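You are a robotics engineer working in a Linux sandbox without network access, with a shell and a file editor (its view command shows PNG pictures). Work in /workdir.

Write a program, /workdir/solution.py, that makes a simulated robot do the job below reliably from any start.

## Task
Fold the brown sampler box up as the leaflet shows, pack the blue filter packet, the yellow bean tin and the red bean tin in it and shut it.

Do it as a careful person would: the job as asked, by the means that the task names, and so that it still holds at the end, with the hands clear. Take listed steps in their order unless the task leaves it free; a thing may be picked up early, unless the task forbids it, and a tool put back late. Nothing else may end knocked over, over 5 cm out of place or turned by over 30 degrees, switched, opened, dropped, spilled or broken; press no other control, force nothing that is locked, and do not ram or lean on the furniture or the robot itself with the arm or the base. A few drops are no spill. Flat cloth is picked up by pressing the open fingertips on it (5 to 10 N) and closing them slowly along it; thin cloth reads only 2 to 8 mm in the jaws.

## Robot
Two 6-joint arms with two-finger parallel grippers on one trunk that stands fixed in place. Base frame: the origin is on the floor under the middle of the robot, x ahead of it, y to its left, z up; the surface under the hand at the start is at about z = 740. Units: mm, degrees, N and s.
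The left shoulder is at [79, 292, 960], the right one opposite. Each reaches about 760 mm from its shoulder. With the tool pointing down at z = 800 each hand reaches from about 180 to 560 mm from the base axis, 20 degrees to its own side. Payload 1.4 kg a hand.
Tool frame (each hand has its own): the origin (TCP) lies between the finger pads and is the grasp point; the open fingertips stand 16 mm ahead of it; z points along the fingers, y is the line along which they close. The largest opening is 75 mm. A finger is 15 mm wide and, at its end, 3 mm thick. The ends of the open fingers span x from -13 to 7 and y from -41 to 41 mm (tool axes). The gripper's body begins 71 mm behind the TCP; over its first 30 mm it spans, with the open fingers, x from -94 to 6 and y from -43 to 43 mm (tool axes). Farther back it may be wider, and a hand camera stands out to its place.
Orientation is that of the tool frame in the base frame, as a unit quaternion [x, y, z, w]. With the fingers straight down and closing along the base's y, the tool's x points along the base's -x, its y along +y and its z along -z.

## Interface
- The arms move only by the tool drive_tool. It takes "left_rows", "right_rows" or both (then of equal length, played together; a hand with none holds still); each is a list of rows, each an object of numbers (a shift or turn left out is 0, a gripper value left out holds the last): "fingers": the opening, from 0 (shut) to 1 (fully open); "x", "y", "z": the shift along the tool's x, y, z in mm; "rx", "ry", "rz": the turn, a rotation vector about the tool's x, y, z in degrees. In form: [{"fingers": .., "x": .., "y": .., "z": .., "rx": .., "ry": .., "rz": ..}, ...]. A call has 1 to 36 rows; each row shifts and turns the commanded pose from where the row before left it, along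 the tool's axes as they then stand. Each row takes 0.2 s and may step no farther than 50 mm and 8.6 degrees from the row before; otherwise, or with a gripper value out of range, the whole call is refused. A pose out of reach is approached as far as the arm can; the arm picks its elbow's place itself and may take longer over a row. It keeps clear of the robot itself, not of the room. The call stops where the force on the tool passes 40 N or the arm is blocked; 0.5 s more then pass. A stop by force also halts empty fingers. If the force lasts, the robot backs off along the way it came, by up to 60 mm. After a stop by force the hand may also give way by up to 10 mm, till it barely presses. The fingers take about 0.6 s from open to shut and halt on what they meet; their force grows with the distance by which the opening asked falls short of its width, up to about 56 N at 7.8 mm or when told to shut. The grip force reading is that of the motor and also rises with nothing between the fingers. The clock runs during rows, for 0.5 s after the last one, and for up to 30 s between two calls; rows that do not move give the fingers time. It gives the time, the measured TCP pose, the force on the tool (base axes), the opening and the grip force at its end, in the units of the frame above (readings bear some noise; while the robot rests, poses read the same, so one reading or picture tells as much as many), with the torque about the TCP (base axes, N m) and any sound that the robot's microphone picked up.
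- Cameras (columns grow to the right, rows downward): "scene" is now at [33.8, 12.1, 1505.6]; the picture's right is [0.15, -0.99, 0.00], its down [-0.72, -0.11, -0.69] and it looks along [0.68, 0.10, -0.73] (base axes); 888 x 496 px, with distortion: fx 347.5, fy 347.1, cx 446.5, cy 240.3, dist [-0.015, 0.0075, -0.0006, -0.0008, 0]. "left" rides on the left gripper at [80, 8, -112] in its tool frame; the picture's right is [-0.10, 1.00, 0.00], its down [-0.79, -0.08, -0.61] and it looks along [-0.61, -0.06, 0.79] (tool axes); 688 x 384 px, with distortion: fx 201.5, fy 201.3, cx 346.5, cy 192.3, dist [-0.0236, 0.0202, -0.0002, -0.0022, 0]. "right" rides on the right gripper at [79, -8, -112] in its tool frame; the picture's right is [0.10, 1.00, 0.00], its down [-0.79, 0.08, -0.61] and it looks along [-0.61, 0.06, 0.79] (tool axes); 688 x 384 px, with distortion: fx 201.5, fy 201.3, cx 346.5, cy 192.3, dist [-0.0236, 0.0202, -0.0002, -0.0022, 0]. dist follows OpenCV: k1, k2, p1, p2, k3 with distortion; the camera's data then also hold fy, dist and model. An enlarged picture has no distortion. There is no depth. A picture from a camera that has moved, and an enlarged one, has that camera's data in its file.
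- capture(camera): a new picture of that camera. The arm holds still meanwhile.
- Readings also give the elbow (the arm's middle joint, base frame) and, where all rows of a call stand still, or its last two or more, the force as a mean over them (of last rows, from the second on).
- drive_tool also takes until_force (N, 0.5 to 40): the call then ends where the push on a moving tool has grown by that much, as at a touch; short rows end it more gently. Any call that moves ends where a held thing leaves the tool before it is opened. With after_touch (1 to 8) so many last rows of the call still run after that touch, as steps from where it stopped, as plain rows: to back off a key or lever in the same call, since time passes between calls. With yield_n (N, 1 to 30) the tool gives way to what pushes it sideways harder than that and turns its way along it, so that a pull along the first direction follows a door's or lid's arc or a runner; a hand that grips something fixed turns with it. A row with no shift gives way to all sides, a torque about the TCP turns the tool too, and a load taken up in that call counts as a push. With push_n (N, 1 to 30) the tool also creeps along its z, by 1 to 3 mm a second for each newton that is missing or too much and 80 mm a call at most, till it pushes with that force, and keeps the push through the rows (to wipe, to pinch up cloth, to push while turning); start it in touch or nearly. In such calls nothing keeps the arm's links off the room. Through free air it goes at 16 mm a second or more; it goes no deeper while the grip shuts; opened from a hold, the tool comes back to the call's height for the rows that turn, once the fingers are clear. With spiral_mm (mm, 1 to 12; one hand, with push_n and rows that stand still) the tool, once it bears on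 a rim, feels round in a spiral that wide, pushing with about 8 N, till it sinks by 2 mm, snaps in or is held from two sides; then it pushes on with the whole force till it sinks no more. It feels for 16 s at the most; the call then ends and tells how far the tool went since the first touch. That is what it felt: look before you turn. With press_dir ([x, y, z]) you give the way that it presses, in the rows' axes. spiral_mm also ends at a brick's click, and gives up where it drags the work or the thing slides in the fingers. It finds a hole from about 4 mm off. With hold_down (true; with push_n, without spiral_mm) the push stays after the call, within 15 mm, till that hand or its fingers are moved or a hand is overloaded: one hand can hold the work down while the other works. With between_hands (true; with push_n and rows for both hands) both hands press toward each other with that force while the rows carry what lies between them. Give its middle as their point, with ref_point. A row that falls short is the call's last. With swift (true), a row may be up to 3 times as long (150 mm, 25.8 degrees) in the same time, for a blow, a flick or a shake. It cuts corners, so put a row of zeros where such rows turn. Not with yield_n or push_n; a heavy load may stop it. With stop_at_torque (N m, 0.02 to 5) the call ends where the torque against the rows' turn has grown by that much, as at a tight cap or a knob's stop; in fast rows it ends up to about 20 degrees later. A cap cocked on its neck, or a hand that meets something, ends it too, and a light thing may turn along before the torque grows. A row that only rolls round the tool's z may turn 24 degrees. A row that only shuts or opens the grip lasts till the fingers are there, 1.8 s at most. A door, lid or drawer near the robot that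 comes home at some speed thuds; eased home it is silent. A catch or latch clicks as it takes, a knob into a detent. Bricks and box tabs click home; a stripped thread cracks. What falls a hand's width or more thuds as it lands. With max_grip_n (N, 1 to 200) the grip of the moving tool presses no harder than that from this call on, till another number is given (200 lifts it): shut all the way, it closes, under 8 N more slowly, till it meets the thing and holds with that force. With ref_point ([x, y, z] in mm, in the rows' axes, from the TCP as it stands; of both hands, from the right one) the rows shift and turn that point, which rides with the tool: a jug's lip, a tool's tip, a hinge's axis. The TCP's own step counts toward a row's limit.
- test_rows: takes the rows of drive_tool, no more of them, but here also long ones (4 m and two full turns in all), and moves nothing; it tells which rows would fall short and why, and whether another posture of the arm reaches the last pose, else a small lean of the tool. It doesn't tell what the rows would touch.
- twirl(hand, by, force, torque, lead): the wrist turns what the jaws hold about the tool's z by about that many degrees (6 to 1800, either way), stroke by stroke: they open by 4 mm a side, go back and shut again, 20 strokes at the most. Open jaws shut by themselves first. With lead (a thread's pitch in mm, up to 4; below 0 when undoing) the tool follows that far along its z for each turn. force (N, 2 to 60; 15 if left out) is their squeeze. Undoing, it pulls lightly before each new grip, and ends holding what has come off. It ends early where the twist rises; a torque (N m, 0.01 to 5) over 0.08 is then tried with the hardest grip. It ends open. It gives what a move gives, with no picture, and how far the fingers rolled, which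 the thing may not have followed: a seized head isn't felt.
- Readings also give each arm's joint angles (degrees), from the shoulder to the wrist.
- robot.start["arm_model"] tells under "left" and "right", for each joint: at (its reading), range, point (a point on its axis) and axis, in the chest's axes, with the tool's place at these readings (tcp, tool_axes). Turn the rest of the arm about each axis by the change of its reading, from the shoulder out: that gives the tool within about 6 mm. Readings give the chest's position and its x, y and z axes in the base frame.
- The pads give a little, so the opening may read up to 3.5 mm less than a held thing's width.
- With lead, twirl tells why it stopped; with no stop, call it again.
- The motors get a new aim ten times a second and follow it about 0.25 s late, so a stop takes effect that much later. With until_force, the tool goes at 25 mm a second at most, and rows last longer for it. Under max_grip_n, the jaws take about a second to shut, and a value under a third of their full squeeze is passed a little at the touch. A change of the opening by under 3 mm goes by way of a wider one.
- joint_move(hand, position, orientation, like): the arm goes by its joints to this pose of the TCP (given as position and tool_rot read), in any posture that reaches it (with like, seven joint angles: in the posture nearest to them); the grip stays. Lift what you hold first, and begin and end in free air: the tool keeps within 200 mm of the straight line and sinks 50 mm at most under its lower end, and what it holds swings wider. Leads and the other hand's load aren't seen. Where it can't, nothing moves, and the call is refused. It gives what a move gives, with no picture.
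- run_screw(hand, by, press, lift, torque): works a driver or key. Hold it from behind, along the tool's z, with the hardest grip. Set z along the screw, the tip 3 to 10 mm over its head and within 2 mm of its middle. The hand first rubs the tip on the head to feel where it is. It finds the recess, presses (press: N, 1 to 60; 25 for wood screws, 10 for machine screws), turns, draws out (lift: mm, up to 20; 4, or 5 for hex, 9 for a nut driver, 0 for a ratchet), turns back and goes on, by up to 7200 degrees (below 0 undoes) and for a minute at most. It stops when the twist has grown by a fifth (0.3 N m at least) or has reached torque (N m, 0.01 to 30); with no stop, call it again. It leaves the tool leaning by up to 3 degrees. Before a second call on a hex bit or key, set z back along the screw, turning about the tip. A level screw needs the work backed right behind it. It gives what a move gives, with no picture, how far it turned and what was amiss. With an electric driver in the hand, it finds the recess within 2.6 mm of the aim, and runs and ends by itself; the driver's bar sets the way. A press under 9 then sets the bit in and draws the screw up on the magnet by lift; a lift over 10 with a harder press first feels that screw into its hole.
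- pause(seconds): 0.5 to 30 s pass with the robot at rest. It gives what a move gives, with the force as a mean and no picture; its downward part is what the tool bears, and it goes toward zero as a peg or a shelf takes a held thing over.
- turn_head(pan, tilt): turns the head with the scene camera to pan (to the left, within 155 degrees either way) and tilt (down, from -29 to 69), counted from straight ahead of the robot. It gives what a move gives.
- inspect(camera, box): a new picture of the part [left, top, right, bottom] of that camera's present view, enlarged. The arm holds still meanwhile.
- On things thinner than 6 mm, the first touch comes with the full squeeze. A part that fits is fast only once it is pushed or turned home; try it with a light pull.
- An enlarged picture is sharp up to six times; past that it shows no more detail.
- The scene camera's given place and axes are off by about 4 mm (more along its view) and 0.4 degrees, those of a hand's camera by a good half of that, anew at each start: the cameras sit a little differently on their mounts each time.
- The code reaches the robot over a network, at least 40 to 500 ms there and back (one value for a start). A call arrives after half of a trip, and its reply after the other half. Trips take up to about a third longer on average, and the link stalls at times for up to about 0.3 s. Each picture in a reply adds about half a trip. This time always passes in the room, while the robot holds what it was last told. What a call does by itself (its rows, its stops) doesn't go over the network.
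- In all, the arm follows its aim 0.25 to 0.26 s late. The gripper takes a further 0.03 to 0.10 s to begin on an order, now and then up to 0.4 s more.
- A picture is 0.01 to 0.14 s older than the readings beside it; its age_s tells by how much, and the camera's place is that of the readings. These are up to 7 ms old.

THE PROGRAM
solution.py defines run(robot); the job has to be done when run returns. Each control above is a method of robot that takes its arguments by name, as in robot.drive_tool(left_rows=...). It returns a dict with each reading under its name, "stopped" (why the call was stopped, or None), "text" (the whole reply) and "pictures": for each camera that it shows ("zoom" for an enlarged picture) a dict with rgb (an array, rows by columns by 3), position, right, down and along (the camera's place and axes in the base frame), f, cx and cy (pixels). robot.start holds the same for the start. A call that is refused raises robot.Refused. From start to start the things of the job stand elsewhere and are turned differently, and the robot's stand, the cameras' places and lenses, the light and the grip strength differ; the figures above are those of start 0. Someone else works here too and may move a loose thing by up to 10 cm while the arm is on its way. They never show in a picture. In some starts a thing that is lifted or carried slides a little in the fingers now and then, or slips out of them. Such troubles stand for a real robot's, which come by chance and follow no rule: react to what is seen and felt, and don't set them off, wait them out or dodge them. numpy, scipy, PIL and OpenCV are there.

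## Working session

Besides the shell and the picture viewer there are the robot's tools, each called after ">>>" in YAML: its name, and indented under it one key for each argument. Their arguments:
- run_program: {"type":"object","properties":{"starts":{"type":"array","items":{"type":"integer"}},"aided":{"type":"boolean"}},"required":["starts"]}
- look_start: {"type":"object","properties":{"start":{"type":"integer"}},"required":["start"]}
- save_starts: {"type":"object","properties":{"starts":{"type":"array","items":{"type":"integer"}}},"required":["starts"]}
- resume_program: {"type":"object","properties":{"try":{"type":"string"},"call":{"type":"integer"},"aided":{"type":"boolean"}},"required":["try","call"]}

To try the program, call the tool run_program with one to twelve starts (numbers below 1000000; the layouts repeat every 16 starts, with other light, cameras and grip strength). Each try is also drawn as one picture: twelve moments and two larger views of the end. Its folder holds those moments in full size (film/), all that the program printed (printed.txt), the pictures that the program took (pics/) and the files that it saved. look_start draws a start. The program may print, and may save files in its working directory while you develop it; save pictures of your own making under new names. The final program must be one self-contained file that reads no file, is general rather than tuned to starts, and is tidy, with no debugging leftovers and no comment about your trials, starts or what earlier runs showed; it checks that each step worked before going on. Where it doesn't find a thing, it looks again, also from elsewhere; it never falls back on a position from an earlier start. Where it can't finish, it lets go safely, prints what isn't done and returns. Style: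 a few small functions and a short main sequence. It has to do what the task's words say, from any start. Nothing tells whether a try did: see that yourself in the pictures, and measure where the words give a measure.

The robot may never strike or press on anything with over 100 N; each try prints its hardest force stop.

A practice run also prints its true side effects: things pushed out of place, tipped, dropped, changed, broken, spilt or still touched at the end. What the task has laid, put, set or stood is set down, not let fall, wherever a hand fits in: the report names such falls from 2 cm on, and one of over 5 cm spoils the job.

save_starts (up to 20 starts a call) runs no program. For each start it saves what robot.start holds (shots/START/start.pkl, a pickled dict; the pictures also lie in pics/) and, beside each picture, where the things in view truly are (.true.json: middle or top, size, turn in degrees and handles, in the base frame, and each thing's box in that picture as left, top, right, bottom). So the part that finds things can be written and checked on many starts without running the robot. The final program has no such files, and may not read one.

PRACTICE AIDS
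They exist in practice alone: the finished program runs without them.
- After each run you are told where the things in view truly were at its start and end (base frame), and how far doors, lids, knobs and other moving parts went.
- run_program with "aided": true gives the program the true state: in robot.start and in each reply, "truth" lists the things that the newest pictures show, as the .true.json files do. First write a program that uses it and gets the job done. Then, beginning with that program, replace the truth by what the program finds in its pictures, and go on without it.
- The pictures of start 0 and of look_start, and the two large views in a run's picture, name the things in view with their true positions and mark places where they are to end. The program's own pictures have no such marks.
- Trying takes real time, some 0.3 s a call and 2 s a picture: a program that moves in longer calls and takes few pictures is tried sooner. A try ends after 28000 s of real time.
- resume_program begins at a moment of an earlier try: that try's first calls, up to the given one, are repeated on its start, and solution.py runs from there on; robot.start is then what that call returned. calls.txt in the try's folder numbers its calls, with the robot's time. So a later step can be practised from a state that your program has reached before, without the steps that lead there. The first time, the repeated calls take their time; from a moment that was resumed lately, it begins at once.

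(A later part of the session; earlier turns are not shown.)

```bash
cd /workdir; ls; cat core1.py
```

```text
build.py
core0.py
core1.py
e1.py
e10.py
e11.py
e12.py
e13.py
e14.py
e2.py
e3.py
e4.py
e5.py
e6.py
e7.py
e8.py
e9.py
lib0.py
pics
runs
shots
solution.py
start0
tmp
vis0.py
from vis0 import *
import time
from types import SimpleNamespace
STIFF=np.array([350,350,400,15,15,12.])
SIG=np.r_[1,1.5,1.5,3,2,2, 15,15,15, 2.3,2.3,2.3,.25,.25,.25]
def axes(h,q):
    P,A=fk(h,q,True);s=SIDE[h]
    return P,A,[np.array([0,0,-s]),A[0][:,1],A[0][:,1],A[0][:,1],s*A[3][:,2],-s*A[4][:,0]]
def grav(h,q):
    P,A,ax=axes(h,q)
    com=[(1.5,(P[1]+P[2])/2,1),(1.0,(P[2]+P[3])/2,2),(.45,P[4],3),(.4,P[4]+A[4]@[30,0,0],4),(.65,P[4]+A[5]@[80,0,-10],5)]
    org=[P[0],P[1],P[2],P[3],P[4],P[4]]
    return np.array([sum(m*9.81*np.cross((c-org[j])/1000,[0,0,-1])@ax[j] for m,c,k in com if k>=j) for j in range(6)])
def jac(h,q):
    P,A,ax=axes(h,q);org=[P[0],P[1],P[2],P[3],P[4],P[4]]
    return np.array([np.r_[np.cross(a,(P[5]-o)/1000),a] for a,o in zip(ax,org)]).T
def Tr(r,h): return T_(Rot.from_quat(r[h+"_tool_rot"]).as_matrix(),r[h+"_position"])
def true_pose(h,x,q,g=None):
    p,R=fk(h,q+x[:6]+.065*(grav(h,q) if g is None else g));return T_(R,p+x[6:9])
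def interp(A,B,n):
    rv=Rot.from_matrix(A[:3,:3].T@B[:3,:3]).as_rotvec()
    return [T_(A[:3,:3]@Rot.from_rotvec(rv*t).as_matrix(),A[:3,3]*(1-t)+B[:3,3]*t) for t in np.arange(1,n+1)/n]
def dist(A,B): return np.linalg.norm(A[:3,3]-B[:3,3]),np.degrees(Rot.from_matrix(A[:3,:3].T@B[:3,:3]).magnitude())
def tool(tip,z,x,at=(0,0,16)):
    R=frame(z,x).as_matrix();return T_(R,np.asarray(tip,float)-R@at)
def up(T,dz): return T_(T[:3,:3],T[:3,3]+[0,0,dz])
def W(T,F=(0,0,0),at=(0,0,16),w=None):
    F=np.array(F,float);return SimpleNamespace(T=T,w=w,F=F if len(F)==6 else np.r_[F,np.cross(T[:3,:3]@at,F)/1000])
def command(h,x,T,F=np.zeros(6)):
    q=ik(h,T[:3,3]-x[6:9],T[:3,:3])
    if q is None: raise ValueError("out of reach %s %s"%(h,T[:3,3]))
    tau=jac(h,q).T@F
    q=q-x[:6]-.065*(grav(h,q)-tau)+np.degrees(tau/STIFF)
    p,R=fk(h,np.clip(q,LO+1.5,HI-1.5));return T_(R,p),q
def within(h,x,T):
    tip=ap(T,[0,0,16]);out=tip-[60,300*SIDE[h],0];ax=np.cross([0,0,-1],out);ax/=np.linalg.norm(ax)
    for a in range(0,70):
        R=Rot.from_rotvec(ax*np.radians(a)).as_matrix()@T[:3,:3];U=T_(R,tip-R@[0,0,16])
        q=ik(h,U[:3,3]-x[6:9],R)
        if q is not None and q[2]-x[2]>28 and q[3]-x[3]<86: return U
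    return T
def angles(r): return {"".join(w[0] for w in t["name"][18:].split())+("f" if "flap" in t["name"] else ""):t["now"] for t in r["truth"] if "now" in t}
class Bot:
    def __init__(s,robot,state=None):
        s.robot=robot;s.n=0;s.f=open("log.txt","w");s.states={};s.goal={};s.ang={};s.rec=[];s.t0=time.time()
        if state: s.__dict__.update(state);s.r=robot.start if "left_position" in robot.start else state["r"];return
        r=s.r=robot.start
        s.cmd={h:Tr(r,h) for h in SIDE};s.x={h:np.zeros(15) for h in SIDE}
        s.mount={h:inv(Tr(r,h))@cam_T(r["pictures"][h]) for h in SIDE};s.B=np.eye(4)
    def log(s,*a): print(s.n,*a,file=s.f,flush=True)
    def call(s,name,**kw):
        r=getattr(s.robot,name)(**kw);s.n+=1
        if "left_position" in r: s.r={k:v for k,v in r.items() if k!="pictures"}
        s.last=r;return r
    def mark(s,name):
        s.states[name]=pickle.loads(pickle.dumps({k:v for k,v in s.__dict__.items() if k not in("robot","f","states","last","rec","t0")}))
        pickle.dump(s.states,open("states.pkl","wb"));s.log("MARK",name,"t %.0f real %.0f"%(s.r["t"],time.time()-s.t0))
    def now(s,h):
        T=Tr(s.r,h);q=ik(h,T[:3,3],T[:3,:3]);F=np.r_[s.r[h+"_ft_force"],s.r[h+"_torque"]]
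        return true_pose(h,s.x[h],q,grav(h,q)+(jac(h,q).T@F if np.linalg.norm(F[:3])>5 else 0))
    def aim(s,h): return s.goal.get(h) or W(true_pose(h,s.x[h],ik(h,s.cmd[h][:3,3],s.cmd[h][:3,:3])))
    def say(s,h,tag):
        T=s.now(h);Bi=inv(s.B);G=s.aim(h).T;r=s.r
        s.log(tag,h[0],"tip",ap(Bi@T,[0,0,16]),"e",Bi[:3,:3]@(ap(T,[0,0,16])-ap(G,[0,0,16])),"%.1f"%dist(T,G)[1],"F",(Bi[:3,:3]@r[h+"_ft_force"]).round().astype(int),"w",r[h+"_grip_width"],"g",r[h+"_grip_force"],(r["stopped"] or "")[:60])
    def go(s,step=30,turn=8,tag="",**kw):
        rows={}
        for h in SIDE:
            way=kw.pop(h,None)
            if way is None: continue
            if not isinstance(way,list): way=[way]
            A=s.aim(h);rr=[];worst=99
            for Bp in way:
                if isinstance(Bp,np.ndarray): Bp=W(Bp)
                if not isinstance(Bp,SimpleNamespace): Bp=W(A.T,A.F,w=Bp)
                d,a=dist(A.T,Bp.T);n=int(max(1,np.ceil(d/step),np.ceil(a/turn),np.abs(A.F-Bp.F)[:3].max()/5));k=len(rr)
                for i,T in enumerate(interp(A.T,Bp.T,n)):
                    C,q=command(h,s.x[h],within(h,s.x[h],T),A.F+(Bp.F-A.F)*(i+1)/n);worst=min(worst,(q-LO).min(),(HI-q).min());d,a=dist(s.cmd[h],C)
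                    for C in interp(s.cmd[h],C,int(max(d/49,a/8.5)/(3 if kw.get("swift") else 1))+1):
                        D=inv(s.cmd[h])@C;s.cmd[h]=C
                        rr.append(dict(zip(("x","y","z","rx","ry","rz"),map(float,np.r_[D[:3,3],np.degrees(Rot.from_matrix(D[:3,:3]).as_rotvec())]))))
                if Bp.w is not None: rr[k]["fingers"]=float(np.clip(Bp.w/75,0,1))
                A=Bp
            if worst<1: s.log("LIMIT",h,"%.1f"%worst)
            rows[h]=rr;s.goal[h]=A
        n=max(map(len,rows.values()))
        for h in rows: rows[h]+=[{}]*(n-len(rows[h]))
        for i in range(0,n,36):
            r=s.call("drive_tool",**{h+"_rows":v[i:i+36] for h,v in rows.items()},**kw)
            odd=[l[:200] for l in r["text"].split("\n") if not l.startswith(("t:","left_","right_","chest","head pan","left joints allow","right joints allow","stop"))]
            if odd: s.log("   TEXT",odd)
            if r["stopped"] or "out of reach" in r["text"]:
                for k in (SIDE if r["stopped"] else rows): s.cmd[k]=Tr(r,k);s.goal[k]=W(s.now(k))
                tag+="!";break
        if tag:
            for h in rows: s.say(h,tag)
        return r
    def jump(s,h,T,tag=""):
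        T=within(h,s.x[h],T);C,q=command(h,s.x[h],T)
        r=s.call("joint_move",hand=h,position=list(map(float,C[:3,3])),orientation=list(map(float,Rot.from_matrix(C[:3,:3]).as_quat())),like=list(map(float,np.insert(q,2,0))))
        s.cmd[h]=C;s.goal[h]=W(T)
        if tag or r["stopped"]: s.say(h,tag)
    def travel(s,h,T,z=120,tag=""):
        A=s.aim(h).T;dz=740+z-ap(A,[0,0,16])[2]
        if dz>5: s.go(**{h:up(A,dz)})
        s.jump(h,up(T,max(0,740+z-ap(T,[0,0,16])[2])),tag)
    def tell(s,r,tag=""):
        if "truth" in r:
            ang=angles(r);s.ang.update(ang)
            b=[t for t in r["truth"] if t["name"]=="brown sampler box"]
            s.log("   SEE",tag," ".join("%s=%.1f"%kv for kv in sorted(ang.items()) if abs(kv[1])>.6),"| %s %.0f %s"%(ap(inv(s.B),b[0]["centre"]),(b[0]["yaw"]-np.degrees(np.arctan2(s.B[1,0],s.B[0,0])))%360-180,b[0]["tilt"]) if b else "")
def peek(b,h,tag="",box=[130,70,560,312],track=False):
    r=b.call("inspect",camera=h,box=box);b.tell(r,tag)
    t=[t for t in r["truth"] if t["name"]=="brown sampler box"]
    if t and track: b.B=T_(rz(np.radians(t[0]["yaw"]-180)),np.r_[t[0]["centre"][:2],740])
    return r
def park(h): return tool([250,480*SIDE[h],990],[0,0,-1],[-1,0,0])
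def crease(b,x,y,az): return b.B@T_(rz(np.radians(az)),[x,y,0])
def hand(K,xs,P,roll,s=0,depth=0,lean=0):
    r=np.radians(roll);out=np.array([np.cos(r),0,np.sin(r)]);z=np.array([np.sin(r),0,-np.cos(r)])
    R=np.column_stack([[0,xs,0],xs*out,z])@ry(np.radians(lean))
    return K@T_(R,np.array([P[0],0,P[1]])-s*out+depth*z-R@[0,0,16])
def room(b,h,T):
    try: q=command(h,b.x[h],T)[1]
    except ValueError: return -99
    return min((q-LO).min(),(HI-q).min(),q[2]-25)
def edge(L,a): a=np.radians(a);return np.array([L*np.cos(a),L*np.sin(a)+1.4])
def span(L,u,D,r):
    r=np.radians(r);p=np.array([u-D*np.sin(r),1.4+D*np.cos(r)]);d=p@[np.cos(r),np.sin(r)]
    return -d+np.sqrt(d*d-p@p+L*L)
def land(b,h,T):
    for dz in (-3,-5,-7,-9,-11):
        b.go(**{h:up(T,dz)},step=4)
        if b.r[h+"_ft_force"][2]>5: break
    return up(T,b.now(h)[2,3]-T[2,3])
def best_side(b,h,K,rolls=(0,35)):
    return max((1,-1),key=lambda xs:min(margin(h,T[:3,3],T[:3,:3]) for T in [within(h,b.x[h],hand(K,xs,(10,0),r)) for r in rolls])-.01*abs(ik(h,*(lambda T:(T[:3,3],T[:3,:3]))(within(h,b.x[h],hand(K,xs,(10,0),0))))[5]))
def pinch(b,h,K,L,xs,a0,grip=8,first=12,press=18,roll=38,turn=8,gap=7,push=False,swift=False,split=1):
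    e=edge(L,a0);w=75;T=hand(K,xs,(e[0]+gap,0),-2.2,w/2)
    b.travel(h,T,70)
    b.go(**{h:[W(up(T,e[1]+25),w=w),up(T,7)]},max_grip_n=200.)
    T=land(b,h,T)
    b.go(**{h:W(T,(0,0,-press))},tag="press")
    b.go(**{h:L-8},max_grip_n=float(first),tag="squeeze")
    w=b.r[h+"_grip_width"];at=np.array([0,-xs*(w/2+2),16]);P=ap(inv(K)@b.now(h),at)[[0,2]]
    u=e[0]-w-2;D=max(0,e[1]-2.5);way=[]
    for r in np.linspace(0,roll,int(np.ceil(roll/turn))+1)[1:]:
        v=span(L,u,D,r);way.append(W(hand(K,xs,P,r,-v/2-1),(0,0,-press),at))
    n=int(np.ceil(len(way)/split))
    for i in range(0,len(way),n):
        kw=dict(swift=True) if swift else {}
        if push: kw=dict(push_n=float(press-3),press_dir=list(map(float,b.cmd[h][:3,:3].T@[0,0,-1])))
        r=b.go(**{h:way[i:i+n]},max_grip_n=float(grip),turn=turn+.4,tag="roll v %.1f"%v,**kw)
        if r["stopped"]: break
    if r["stopped"]: b.go(**{h:[75,up(b.aim(h).T,10)]},max_grip_n=200.)
    else: b.go(**{h:[W(hand(K,xs,P,roll,-v/2),(0,0,-8),at,w=75),hand(K,xs,P+[-4,8],roll,-39),hand(K,xs,P+[-4,14],15,-39)]},max_grip_n=200.)
    b.go(**{h:up(b.aim(h).T,50)})
    return peek(b,h,track=True)
def clamp(b,h,K,L,xs,a0,D=24,lean=0):
    tilt=float(np.clip(70-a0,-20,15))
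    def width(a): m=np.radians(90-tilt-a);return D*np.tan(m)+2.8/np.cos(m)
    def pose(a,depth=None): return hand(K,xs,edge(L,a),-tilt,width(a)/2,depth or D,lean)
    D=min(D,(edge(L,a0)[1]-4)/np.cos(np.radians(tilt)))
    b.travel(h,pose(a0),80)
    b.go(**{h:[W(pose(a0,-8),w=abs(width(a0))+24),pose(a0)]},max_grip_n=200.)
    b.go(**{h:0},max_grip_n=25.,tag="grip")
    b.go(**{h:[up(pose(a),2) for a in np.linspace(a0,90-tilt,4)[1:]]+[hand(K,xs,edge(L,90)+[0,3],0,0,D,lean)]},step=8,tag="raise")
    b.go(**{h:0},max_grip_n=200.,tag="clamp")
    return D
def slide(b,h,goal):
    T=b.aim(h).T;way=[B@inv(b.B)@T for B in interp(b.B,goal,int(max(dist(b.B,goal)[0]/15,dist(b.B,goal)[1]/3))+1)]
    b.go(**{h:way},step=40,tag="slide");b.B=goal

def placed(P,at,psi): R=rz(np.radians(psi));return T_(R,np.r_[at,740]-R@[*P,0])
class Abort(Exception): pass
def ok(r):
    if r["stopped"]: raise Abort(r["stopped"])
def hold(b,h,P,tilt=30,press=24,away=True):
    s=SIDE[h];t=np.radians(tilt)
    T=b.B@tool([*P,3.],[0,-s*np.sin(t),-np.cos(t)],[0,s,0],(7,0,16))
    b.log("HOLD",h,"%.0f"%room(b,h,T))
    off=T_(np.eye(3),[-30,120*s,0])@T if away else T
    b.travel(h,off,90);b.go(**{h:[W(up(T,75),w=0),up(T,6)]},max_grip_n=200.)
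    T=land(b,h,T);b.go(**{h:W(T,(0,0,-press),(7,0,16))},tag="hold")
def stow(b,h):
    if dist(b.aim(h).T,park(h))[0]>20: b.travel(h,park(h),110)
def unhold(b,h):
    T=b.aim(h).T;b.go(**{h:[T,up(T,80),T_(T[:3,:3],T[:3,3]+[-20,80*SIDE[h],115])]},step=40);stow(b,h)
def miss(b,h,at=(0,0,16)): return ap(b.now(h),at)-ap(b.aim(h).T,at)
def over(b,h,K,L,xs,goal,dwell):
    r=L-15;w=28;at=(0,-xs*w/2,16);F=0
    def pose(a,f=0):
        n=np.array([np.sin(np.radians(a)),-np.cos(np.radians(a))])
        return W(hand(K,xs,edge(r,a)+1.4*n,0,w/2),K[:3,:3]@[-f,0,-n[1]*f*.7],at)
    b.go(**{h:W(hand(K,xs,edge(r,90),0),w=w)},max_grip_n=200.)
    F=6.
    for a in (110,130,goal-8,goal,goal):
        ok(b.go(**{h:pose(a,F)},step=8,tag="over %d F %.1f"%(a,F)))
        F=float(np.clip(F+.3*miss(b,h,at)@K[:3,0],0,12))*(1 if a==goal else .9)
    peek(b,h)
    if dwell: b.call("pause",seconds=dwell)
    b.go(**{h:[pose(a) for a in np.linspace(goal,95,4)[1:]]+[hand(K,xs,edge(r,90),0),hand(K,xs,edge(r+60,90),0)]},step=20)
PAN=dict(rs=(-86.5,-55,180,53),ls=(86.5,-60,0,53),rlw=(-82,-235,180,44.7),llw=(82,-235,0,44.7),lff=(-20,-316.5,-90,44.1),iw=(-45,148,90,56.2))
HOME=T_(rz(0),[385,-95,740])
def angle(b,name): return b.ang.get(name,0)+(b.ang.get("wt",0) if name=="iw" else 0)
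def loosen(b,h,name,to=21):
    x,y,az,L=PAN[name]
    for i in range(5):
        a=angle(b,name);K=crease(b,x,y,az)
        if a>to: break
        b.log("TRY pinch",name);pinch(b,h,K,L,best_side(b,h,K),a,grip=12,press=22,roll=30 if a<3 else 35)
def fold(b,name,goal,dwell,P,home=None,tilt=30):
    h="right";loosen(b,h,name);x,y,az,L=PAN[name];K=crease(b,x,y,az)
    xs=max((1,-1),key=lambda xs:min(room(b,h,hand(B@inv(b.B)@K,xs,(u,30),r)) for B in (b.B,b.B if home is None else home) for u,r in((50,-15),(0,0),(-40,0))))
    b.log("TRY clamp",name,xs);clamp(b,h,K,L,xs,angle(b,name))
    if home is not None: slide(b,h,home)
    peek(b,h,track=True);K=crease(b,x,y,az)
    hold(b,"left",P,tilt);over(b,h,K,L,xs,goal,dwell);peek(b,h,track=True);unhold(b,"left");b.mark(name)
def ear(b,h,sx,sy,goal=130,dwell=12):
    lo,hi,lean=(-10,120,-12) if sx>0 else (28 if h=="left" else 10,105,0)
    def d(e): e=np.radians(e);return np.array([-sx*np.sin(e),sy*np.cos(e),0])
    def pose(e,w,z=25,F=0):
        y=np.clip(e-5,lo,hi);R=frame([0,0,-1],sx*d(y)).as_matrix()@ry(np.radians(lean))
        return W(b.B@T_(R,np.array([sx*86.5,sy*88.2,z])+50*d(e)-R@[0,0,16]),b.B[:3,:3]@d(e+90)*F,w=w)
    name="lr"[sx<0]+"fb"[sy<0]+"e";a=b.ang.get(name,0)
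    way=[pose(e,w,F=1.5) for e,w in ((15,None),(35,None),(55,20),(75,12),(95,None),(115,None),(goal,None)) if e>a]
    b.log("EAR",h,name,"%.0f"%min(room(b,h,p.T) for p in way+[pose(a,0)]))
    b.travel(h,pose(a,0).T,95)
    ok(b.go(**{h:[pose(a,32,75),pose(a,None)]},step=20,tag="astride"))
    ok(b.go(**{h:way},step=12,tag="turn"));peek(b,h)
    b.call("pause",seconds=dwell)
    b.go(**{h:[pose(110,None),pose(85,24),pose(82,None,85)]},step=20);return peek(b,h,track=True)
def front(b,h="left",lean=-15):
    K=crease(b,0,91.5,90);t0=50
    def inner(R,a,w,t=t0): return W(hand(K,1,edge(R,a),-t,-w/2-3,0,lean),w=w)
    def outer(u,z,t,w): return W(hand(K,1,(u,z),-t,w/2,0,lean),w=w)
    start=inner(125,4,0);b.log("FRONT","%.0f"%min(room(b,h,p.T) for p in (start,outer(2,30,0,38),outer(2,30,t0,50))))
    b.travel(h,start.T,90)
    ok(b.go(**{h:[W(up(start.T,40),w=0),start]},max_grip_n=200.,tag="start"))
    ok(b.go(**{h:[inner(102,5,0),inner(92,14,0),inner(82,28,0)]},step=8,tag="under"));peek(b,"right")
    ok(b.go(**{h:[inner(77,40,15),inner(73,52,32),inner(70,64,48),inner(70,78,50)]},step=8,tag="open"));peek(b,"right")
    ok(b.go(**{h:[outer(16,33,t0,50),outer(2,32,t0,50)]},step=6,tag="up"));peek(b,"right")
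    ok(b.go(**{h:[outer(2,32,t,50) for t in (42,34,26)]},tag="half"));peek(b,"right")
    ok(b.go(**{h:[outer(2,z,t,w) for z,t,w in ((31,17,46),(29,8,42),(26,0,37))]},tag="down"));peek(b,"right")
    ok(b.go(**{h:[outer(2,z,0,w) for z,w in zip(np.linspace(26,20,7)[1:],np.linspace(37,14,7)[1:])]},tag="near"));peek(b,"right")
    b.go(**{h:W(outer(1.4,20,0,9.8).T,w=0)},max_grip_n=25.);b.go(**{h:[0,0,0]},tag="click");peek(b,"right")
    b.go(**{h:[30,30,up(b.aim(h).T,70)]},max_grip_n=200.);peek(b,h,track=True)
def sweep(b,name,goal,dwell,N=10,h="right",watch=True,lean=0):
    x,y,az,L=PAN[name];K=crease(b,x,y,az);r=L-16;other="left" if h=="right" else "right"
    def pose(P,F=(0,0),t=0,w=75,xs=None):
        xs=xs or side;return W(hand(K,xs,P,-t,w/2,0,lean),K[:3,:3]@[F[0],0,F[1]],(0,-xs*w/2,16),w)
    side=max((1,-1),key=lambda xs:min(room(b,h,pose(P,t=t,xs=xs).T) for P,t in(((L+7,0),3),((-r,20),0))))
    T=pose((L+7,0),t=3).T;b.log("SWEEP",name,side,"%.0f"%room(b,h,T))
    b.travel(h,T,75)
    for i in range(5):
        b.go(**{h:[up(b.aim(h).T,5),W(up(T,40),w=75),up(T,5)]},max_grip_n=200.)
        dz=land(b,h,T)[2,3]-T[2,3]
        ok(b.go(**{h:[pose((L+7,dz),(0,-12),3),pose((L,dz),(-N-6,-12),3)]},step=4,tag="edge"))
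        ok(b.go(**{h:[pose((L,dz),(-N,0),3)]+[pose(edge(L,a)-[0,1.4-dz],(-N-a/15,1),t) for a,t in ((4.5,1),(9,-1),(16,-2),(23,-3),(30,-4))]},tag="lift"))
        peek(b,other)
        if np.linalg.norm(ap(b.now(h),[0,0,16])-ap(b.aim(h).T,[0,0,16]))<20: break
    else: raise Abort("no lift")
    ok(b.go(**{h:[pose(edge(L,a)-[0,1.4],(-N,0),t,w) for a,t,w in ((37,-4,75),(44,-4,75))]},tag="lift2"))
    if watch: peek(b,other)
    if goal<90:
        ok(b.go(**{h:[pose((L*np.cos(np.radians(goal)),r),(-3,0),-3,60)]},step=7,tag="up"));peek(b,other)
        b.go(**{h:[pose((L,r),t=5,w=60),pose((L,r+50),t=5,w=60)]});return peek(b,h,track=True)
    ok(b.go(**{h:[pose((24,r),(-N,0),-3,62),pose((12,r),(-5,0),-2,46),pose((1.4,r),(-4,0),0,30)]},step=7,tag="up"))
    if watch: peek(b,other)
    def on(a,f):
        n=np.array([np.sin(np.radians(a)),-np.cos(np.radians(a))]);return pose(edge(r,a)+1.4*n,-n*f,0,30)
    ok(b.go(**{h:[on(a,4) for a in np.linspace(90,goal,8)[1:]]},step=8,tag="over"));peek(b,other)
    if dwell: b.call("pause",seconds=dwell)
    b.go(**{h:[on(a,0) for a in np.linspace(goal,95,4)[1:]]+[pose((13,r),w=30),pose((13,r+60),w=30)]},step=20)
    peek(b,h,track=True)
def shift(b,name,goal,h="right"):
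    x,y,az,L=PAN[name];K=crease(b,x,y,az);xs=best_side(b,h,K);T=hand(K,xs,(0,L-22),0)
    b.travel(h,T,80);b.go(**{h:[W(up(T,40),w=30),T,0]},max_grip_n=200.);b.go(**{h:up(T,2)},tag="clamp")
    slide(b,h,goal);b.go(**{h:[20,20,up(b.aim(h).T,50)]});peek(b,h,track=True)
def run(robot):
    b=Bot(robot,STATE)
    try:
        if STATE and STATE["ang"]: peek(b,"right","RESUMED")
        main(b)
    except (Abort,robot.Refused) as e: b.log("ABORT",e);peek(b,"left");peek(b,"right")
```

```bash
cd /workdir; cat lib0.py; cat vis0.py; cat build.py; cat e12.py
```

```text
import numpy as np, cv2, json, pickle
from scipy.spatial.transform import Rotation as Rot, Slerp
np.set_printoptions(precision=1, suppress=True, linewidth=200)
def pose_of(r, h):
    return np.array(r[h+"_position"], float), Rot.from_quat(r[h+"_tool_rot"])
def rows_between(a, b, n=None, step=30, turn=8):
    (p0,R0),(p1,R1)=a,b
    ang=np.degrees((R0.inv()*R1).magnitude())
    if n is None: n=int(max(1,np.ceil(np.linalg.norm(p1-p0)/step),np.ceil(ang/turn)))
    rv=(R0.inv()*R1).as_rotvec()/n
    rows=[];R=R0
    for i in range(n):
        d=R.inv().apply((p1-p0)/n); w=np.degrees(rv)
        rows.append(dict(x=d[0],y=d[1],z=d[2],rx=w[0],ry=w[1],rz=w[2])); R=R*Rot.from_rotvec(rv)
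    return [{k:float(v) for k,v in r.items()} for r in rows]
def frame(z,x):
    z=np.array(z,float);z/=np.linalg.norm(z);x=np.array(x,float);x-=z*(x@z);x/=np.linalg.norm(x)
    return Rot.from_matrix(np.column_stack([x,np.cross(z,x),z]))
def proj(pic,P):
    d=np.asarray(P)-pic['position'];z=d@pic['along']
    return np.stack([d@pic['right']/z*pic['f']+pic['cx'],d@pic['down']/z*pic['f']+pic['cy']],-1)

SIDE={"left":1,"right":-1}
R0=np.array([[0,0,1],[0,1,0],[-1,0,0.]])
LO=np.array([-148,-88,2,-88,2,-118.]);HI=np.array([173,118,175,88,178,118.])
def rx(a): c,s=np.cos(a),np.sin(a); return np.array([[1,0,0],[0,c,-s],[0,s,c]])
def ry(a): c,s=np.cos(a),np.sin(a); return np.array([[c,0,s],[0,1,0],[-s,0,c]])
def rz(a): c,s=np.cos(a),np.sin(a); return np.array([[c,-s,0],[s,c,0],[0,0,1]])
def fk(h,q,full=False):
    s=SIDE[h];q=np.radians(q)
    A=rz(-s*q[0]);p0=np.array([60,300*s,960.]);p1=p0+A@[20,0,0]
    A1=A@ry(q[1]);p2=p1+A1@[0,0,264]
    A2=A1@ry(q[2]-np.pi/2);p3=p2+A2@[245,0,60]
    A3=A2@ry(q[3]);p4=p3+A3@[74,0,0]
    A4=A3@rz(s*(q[4]-np.pi/2));A5=A4@rx(-s*q[5])
    p=p4+A5@[166.3,0,-44]
    if full: return [p0,p1,p2,p3,p4,p],[A,A1,A2,A3,A4,A5]
    return p,A5@R0
def ik(h,p,R):
    s=SIDE[h];W=p+R@[-44,0,-166.3]-[60,300*s,960]
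    phi=np.arctan2(W[1],W[0]);L=rz(-phi)@R@R0.T
    a=np.arcsin(np.clip(L[1,0],-1,1));th=np.arctan2(-L[2,0],L[0,0])
    B=(ry(th)@rz(a)).T@L;b=np.arctan2(B[2,1],B[1,1])
    r=np.hypot(W[0],W[1])-20-74*np.cos(th);z=W[2]+74*np.sin(th)
    d=np.hypot(r,z);l2=np.hypot(245,60)
    c=(d*d-264**2-l2**2)/(2*264*l2)
    if abs(c)>1: return None
    e=np.arccos(c);q1=np.arctan2(r,z)-np.arctan2(l2*np.sin(e),264+l2*np.cos(e));q2=e+np.arctan2(60,245)
    q=np.degrees([-s*phi,q1,q2,th-q1-q2+np.pi/2,s*a+np.pi/2,-s*b]);q[3]=(q[3]+180)%360-180
    return q
def margin(h,p,R):
    q=ik(h,p,R)
    if q is None: return -99
    return min((q-LO).min(),(HI-q).min(),q[2]-25)
def joints(r,h): return np.delete(r[h+"_joint angles"],2)
from lib0 import *
from scipy.optimize import least_squares
from scipy.ndimage import map_coordinates, gaussian_filter
HALF=[(0,201.4),(30,201.4),(31.5,204.2),(63,204.2),(64.7,201.4),(81,201.4),(83.5,144.5),(87.6,144.5),(89.8,147.3),(128,147.3),(137.7,127.5),(137.7,88.2),(139.4,88.2),(139.4,-88.2),(137.7,-88.2),(137.7,-127.5),(128,-147.3),(89.8,-147.3),(86.5,-144.6),(82.7,-144.6),(82.7,-150.6),(91,-152.3),(99.7,-158),(108.7,-168),(117.7,-182),(126.7,-199.6),(126.7,-292),(82.7,-309.3),(82.7,-316.5),(77,-316.5),(65.5,-360.6),(0,-360.6)]
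OUT=np.array(HALF+[(-x,y) for x,y in HALF[-2:0:-1]],float)
def outline_samples(step=5):
    P=[];N=[]
    for a,b in zip(OUT,np.roll(OUT,-1,0)):
        L=np.linalg.norm(b-a)
        if L<9: continue
        t=(b-a)/L
        for s in np.linspace(3,L-3,max(2,int(L/step))): P.append(a+t*s);N.append([-t[1],t[0]])
    return np.c_[P,np.full(len(P),2.8)],np.c_[N,np.zeros(len(N))]
def project(pic,Pc):
    x=Pc[...,0]/Pc[...,2];y=Pc[...,1]/Pc[...,2]
    if "dist" in pic:
        k1,k2,p1,p2,k3=pic["dist"];r2=np.minimum(x*x+y*y,9);g=1+k1*r2+k2*r2*r2+k3*r2**3
        x,y=x*g+2*p1*x*y+p2*(r2+2*x*x),y*g+p1*(r2+2*y*y)+2*p2*x*y
    return np.stack([x*pic["f"]+pic["cx"],y*pic.get("fy",pic["f"])+pic["cy"]],-1)
def T_(R,p):
    T=np.eye(4);T[:3,:3]=R;T[:3,3]=p;return T
def cam_T(pic):
    R=np.column_stack([pic["right"],pic["down"],pic["along"]]);u,_,v=np.linalg.svd(R);return T_(u@v,pic["position"])
def ap(T,P): return np.asarray(P)@T[:3,:3].T+T[:3,3]
inv=np.linalg.inv
def twist(v): return T_(Rot.from_rotvec(np.radians(v[3:])).as_matrix(),v[:3])
PIV={"back wall":(0,-91.5),"front wall":(0,91.5),"inner wall":(0,151.5),"left back ear":(113.7,-88.2),"left front ear":(113.7,88.2),"left side":(86.5,0),"lid":(0,-144.5),"right back ear":(-113.7,-88.2),"right front ear":(-113.7,88.2),"right lid wing":(-82,-231.4),"left lid wing":(82,-231.4),"right side":(-86.5,0),"wall top":(0,144.5),"lid flap":(0,-316.5)}
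def true_box(truth):
    A=[];B=[]
    for t in truth:
        n=t["name"][18:]
        if t["name"]=="brown sampler box": A.append((0,0));B.append(t["centre"][:2])
        elif n in PIV: A.append(PIV[n]);B.append(t["pivot"][:2])
    A=np.array(A,float);B=np.array(B,float);a=A-A.mean(0);b=B-B.mean(0)
    psi=np.arctan2((a[:,0]*b[:,1]-a[:,1]*b[:,0]).sum(),(a*b).sum());R=rz(psi)
    return T_(R,np.r_[B.mean(0)-R[:2,:2]@A.mean(0),740])
def fit_outline(pic,C,draw=None):
    """C: box->camera"""
    rgb=pic["rgb"].astype(float);H,W=rgb.shape[:2]
    P,N=outline_samples()
    lg=np.log(gaussian_filter(rgb,(.6,.6,0))+8)
    def samp(uv,im=lg): return np.stack([map_coordinates(im[...,c],[uv[...,1],uv[...,0]],order=1,mode='nearest') for c in range(3)],-1)
    for reach in (22,14,8,4,3):
        Pc=ap(C,P);uv=project(pic,Pc);n=project(pic,ap(C,P+N))-uv;tt=project(pic,ap(C,P+N[:,[1,0,2]]*[1,-1,0]))-uv
        nn=tt[:,::-1]*[1,-1];nn/=np.linalg.norm(nn,axis=1)[:,None];nn*=np.sign((nn*n).sum(1))[:,None]
        ok=(Pc[:,2]>30)&(uv>5).all(1)&(uv[:,0]<W-5)&(uv[:,1]<H-5)&(np.abs(Pc[:,0])<2*Pc[:,2])
        s=np.arange(-reach-3,reach+3.1,.5)
        v=samp(uv[:,None]+s[None,:,None]*nn[:,None],gaussian_filter(rgb,(.5,.5,0)))
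        l=np.log(v+8);red=l[...,0]-l[...,2];gr=l[...,0]-l[...,1]
        g=v[...,1]+v[...,2]
        k=3
        step=(g[:,:-2*k]-g[:,2*k:])/(g[:,:-2*k]+g[:,2*k:]+10)
        i=np.arange(len(s))[k:-k];inn=np.clip(i-5,0,len(s)-1);out=np.clip(i+5,0,len(s)-1)
        good=(red[:,inn]>0.25)&(gr[:,out]>gr[:,inn]+0.04)
        sc=np.where(good,step,0)
        j=sc.argmax(1);best=sc.max(1);ok&=(best>0.08)
        # half-level crossing
        d=np.zeros(len(P))
        for m in np.where(ok)[0]:
            a=j[m]+k;lo=max(a-4,0);hi=min(a+4,len(s)-1);w=np.maximum(g[m,lo:hi]-g[m,lo+1:hi+1],0)**2
            d[m]=(w*(s[lo:hi]+.25)).sum()/max(w.sum(),1e-9)
        tgt=uv+d[:,None]*nn
        def res(x): return ((project(pic,ap(C@twist(x),P[ok]))-tgt[ok])*nn[ok]).sum(1)
        r=least_squares(res,np.zeros(6),loss='cauchy',f_scale=max(.5,reach/8));C=C@twist(r.x)
    e=np.abs(res(np.zeros(6)));
    if draw:
        im=cv2.resize(pic["rgb"][...,::-1],None,fx=2,fy=2)
        for p,o in zip(project(pic,ap(C,P)),ok):
            if np.isfinite(p).all() and np.abs(p).max()<5000: cv2.circle(im,tuple(((p+.25)*2).round().astype(int)),1,(0,255,0) if o else (0,0,255),-1)
        cv2.imwrite(draw,im)
    J=r.jac;cov=inv(J.T@J+1e-9*np.eye(6))*.25
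    return C,int((e<1).sum()),np.median(e),cov
import sys,re,pickle,base64,zlib
# usage: build.py exp.py [run mark]
src=""
for f in ("lib0.py","vis0.py","core1.py",sys.argv[1]):
    src+=re.sub(r"^from (lib0|vis0|core0|core1) import \*\n","",open(f).read(),flags=re.M)+"\n"
st=None
if len(sys.argv)>2:
    st=pickle.load(open(f"runs/{sys.argv[2]}/states.pkl","rb"))[sys.argv[3]];print("resume",sys.argv[2],"call",st["n"])
src+="import base64,zlib\nSTATE=pickle.loads(zlib.decompress(base64.b64decode(%r)))\n"%base64.b64encode(zlib.compress(pickle.dumps(st)))
open("solution.py","w").write(src)
def main(b):
    if min(b.ang["rs"],b.ang["ls"])<78: return
    stow(b,"left")
    loosen(b,"right","iw",17);b.mark("iw")
    hold(b,"right",(0,-45),away=False);b.mark("held")
    ear(b,"left",1,1)
    ear(b,"left",-1,1);b.mark("ears")
    if min(b.ang["rfe"],b.ang["lfe"])<55: return
    front(b);b.mark("front")
```

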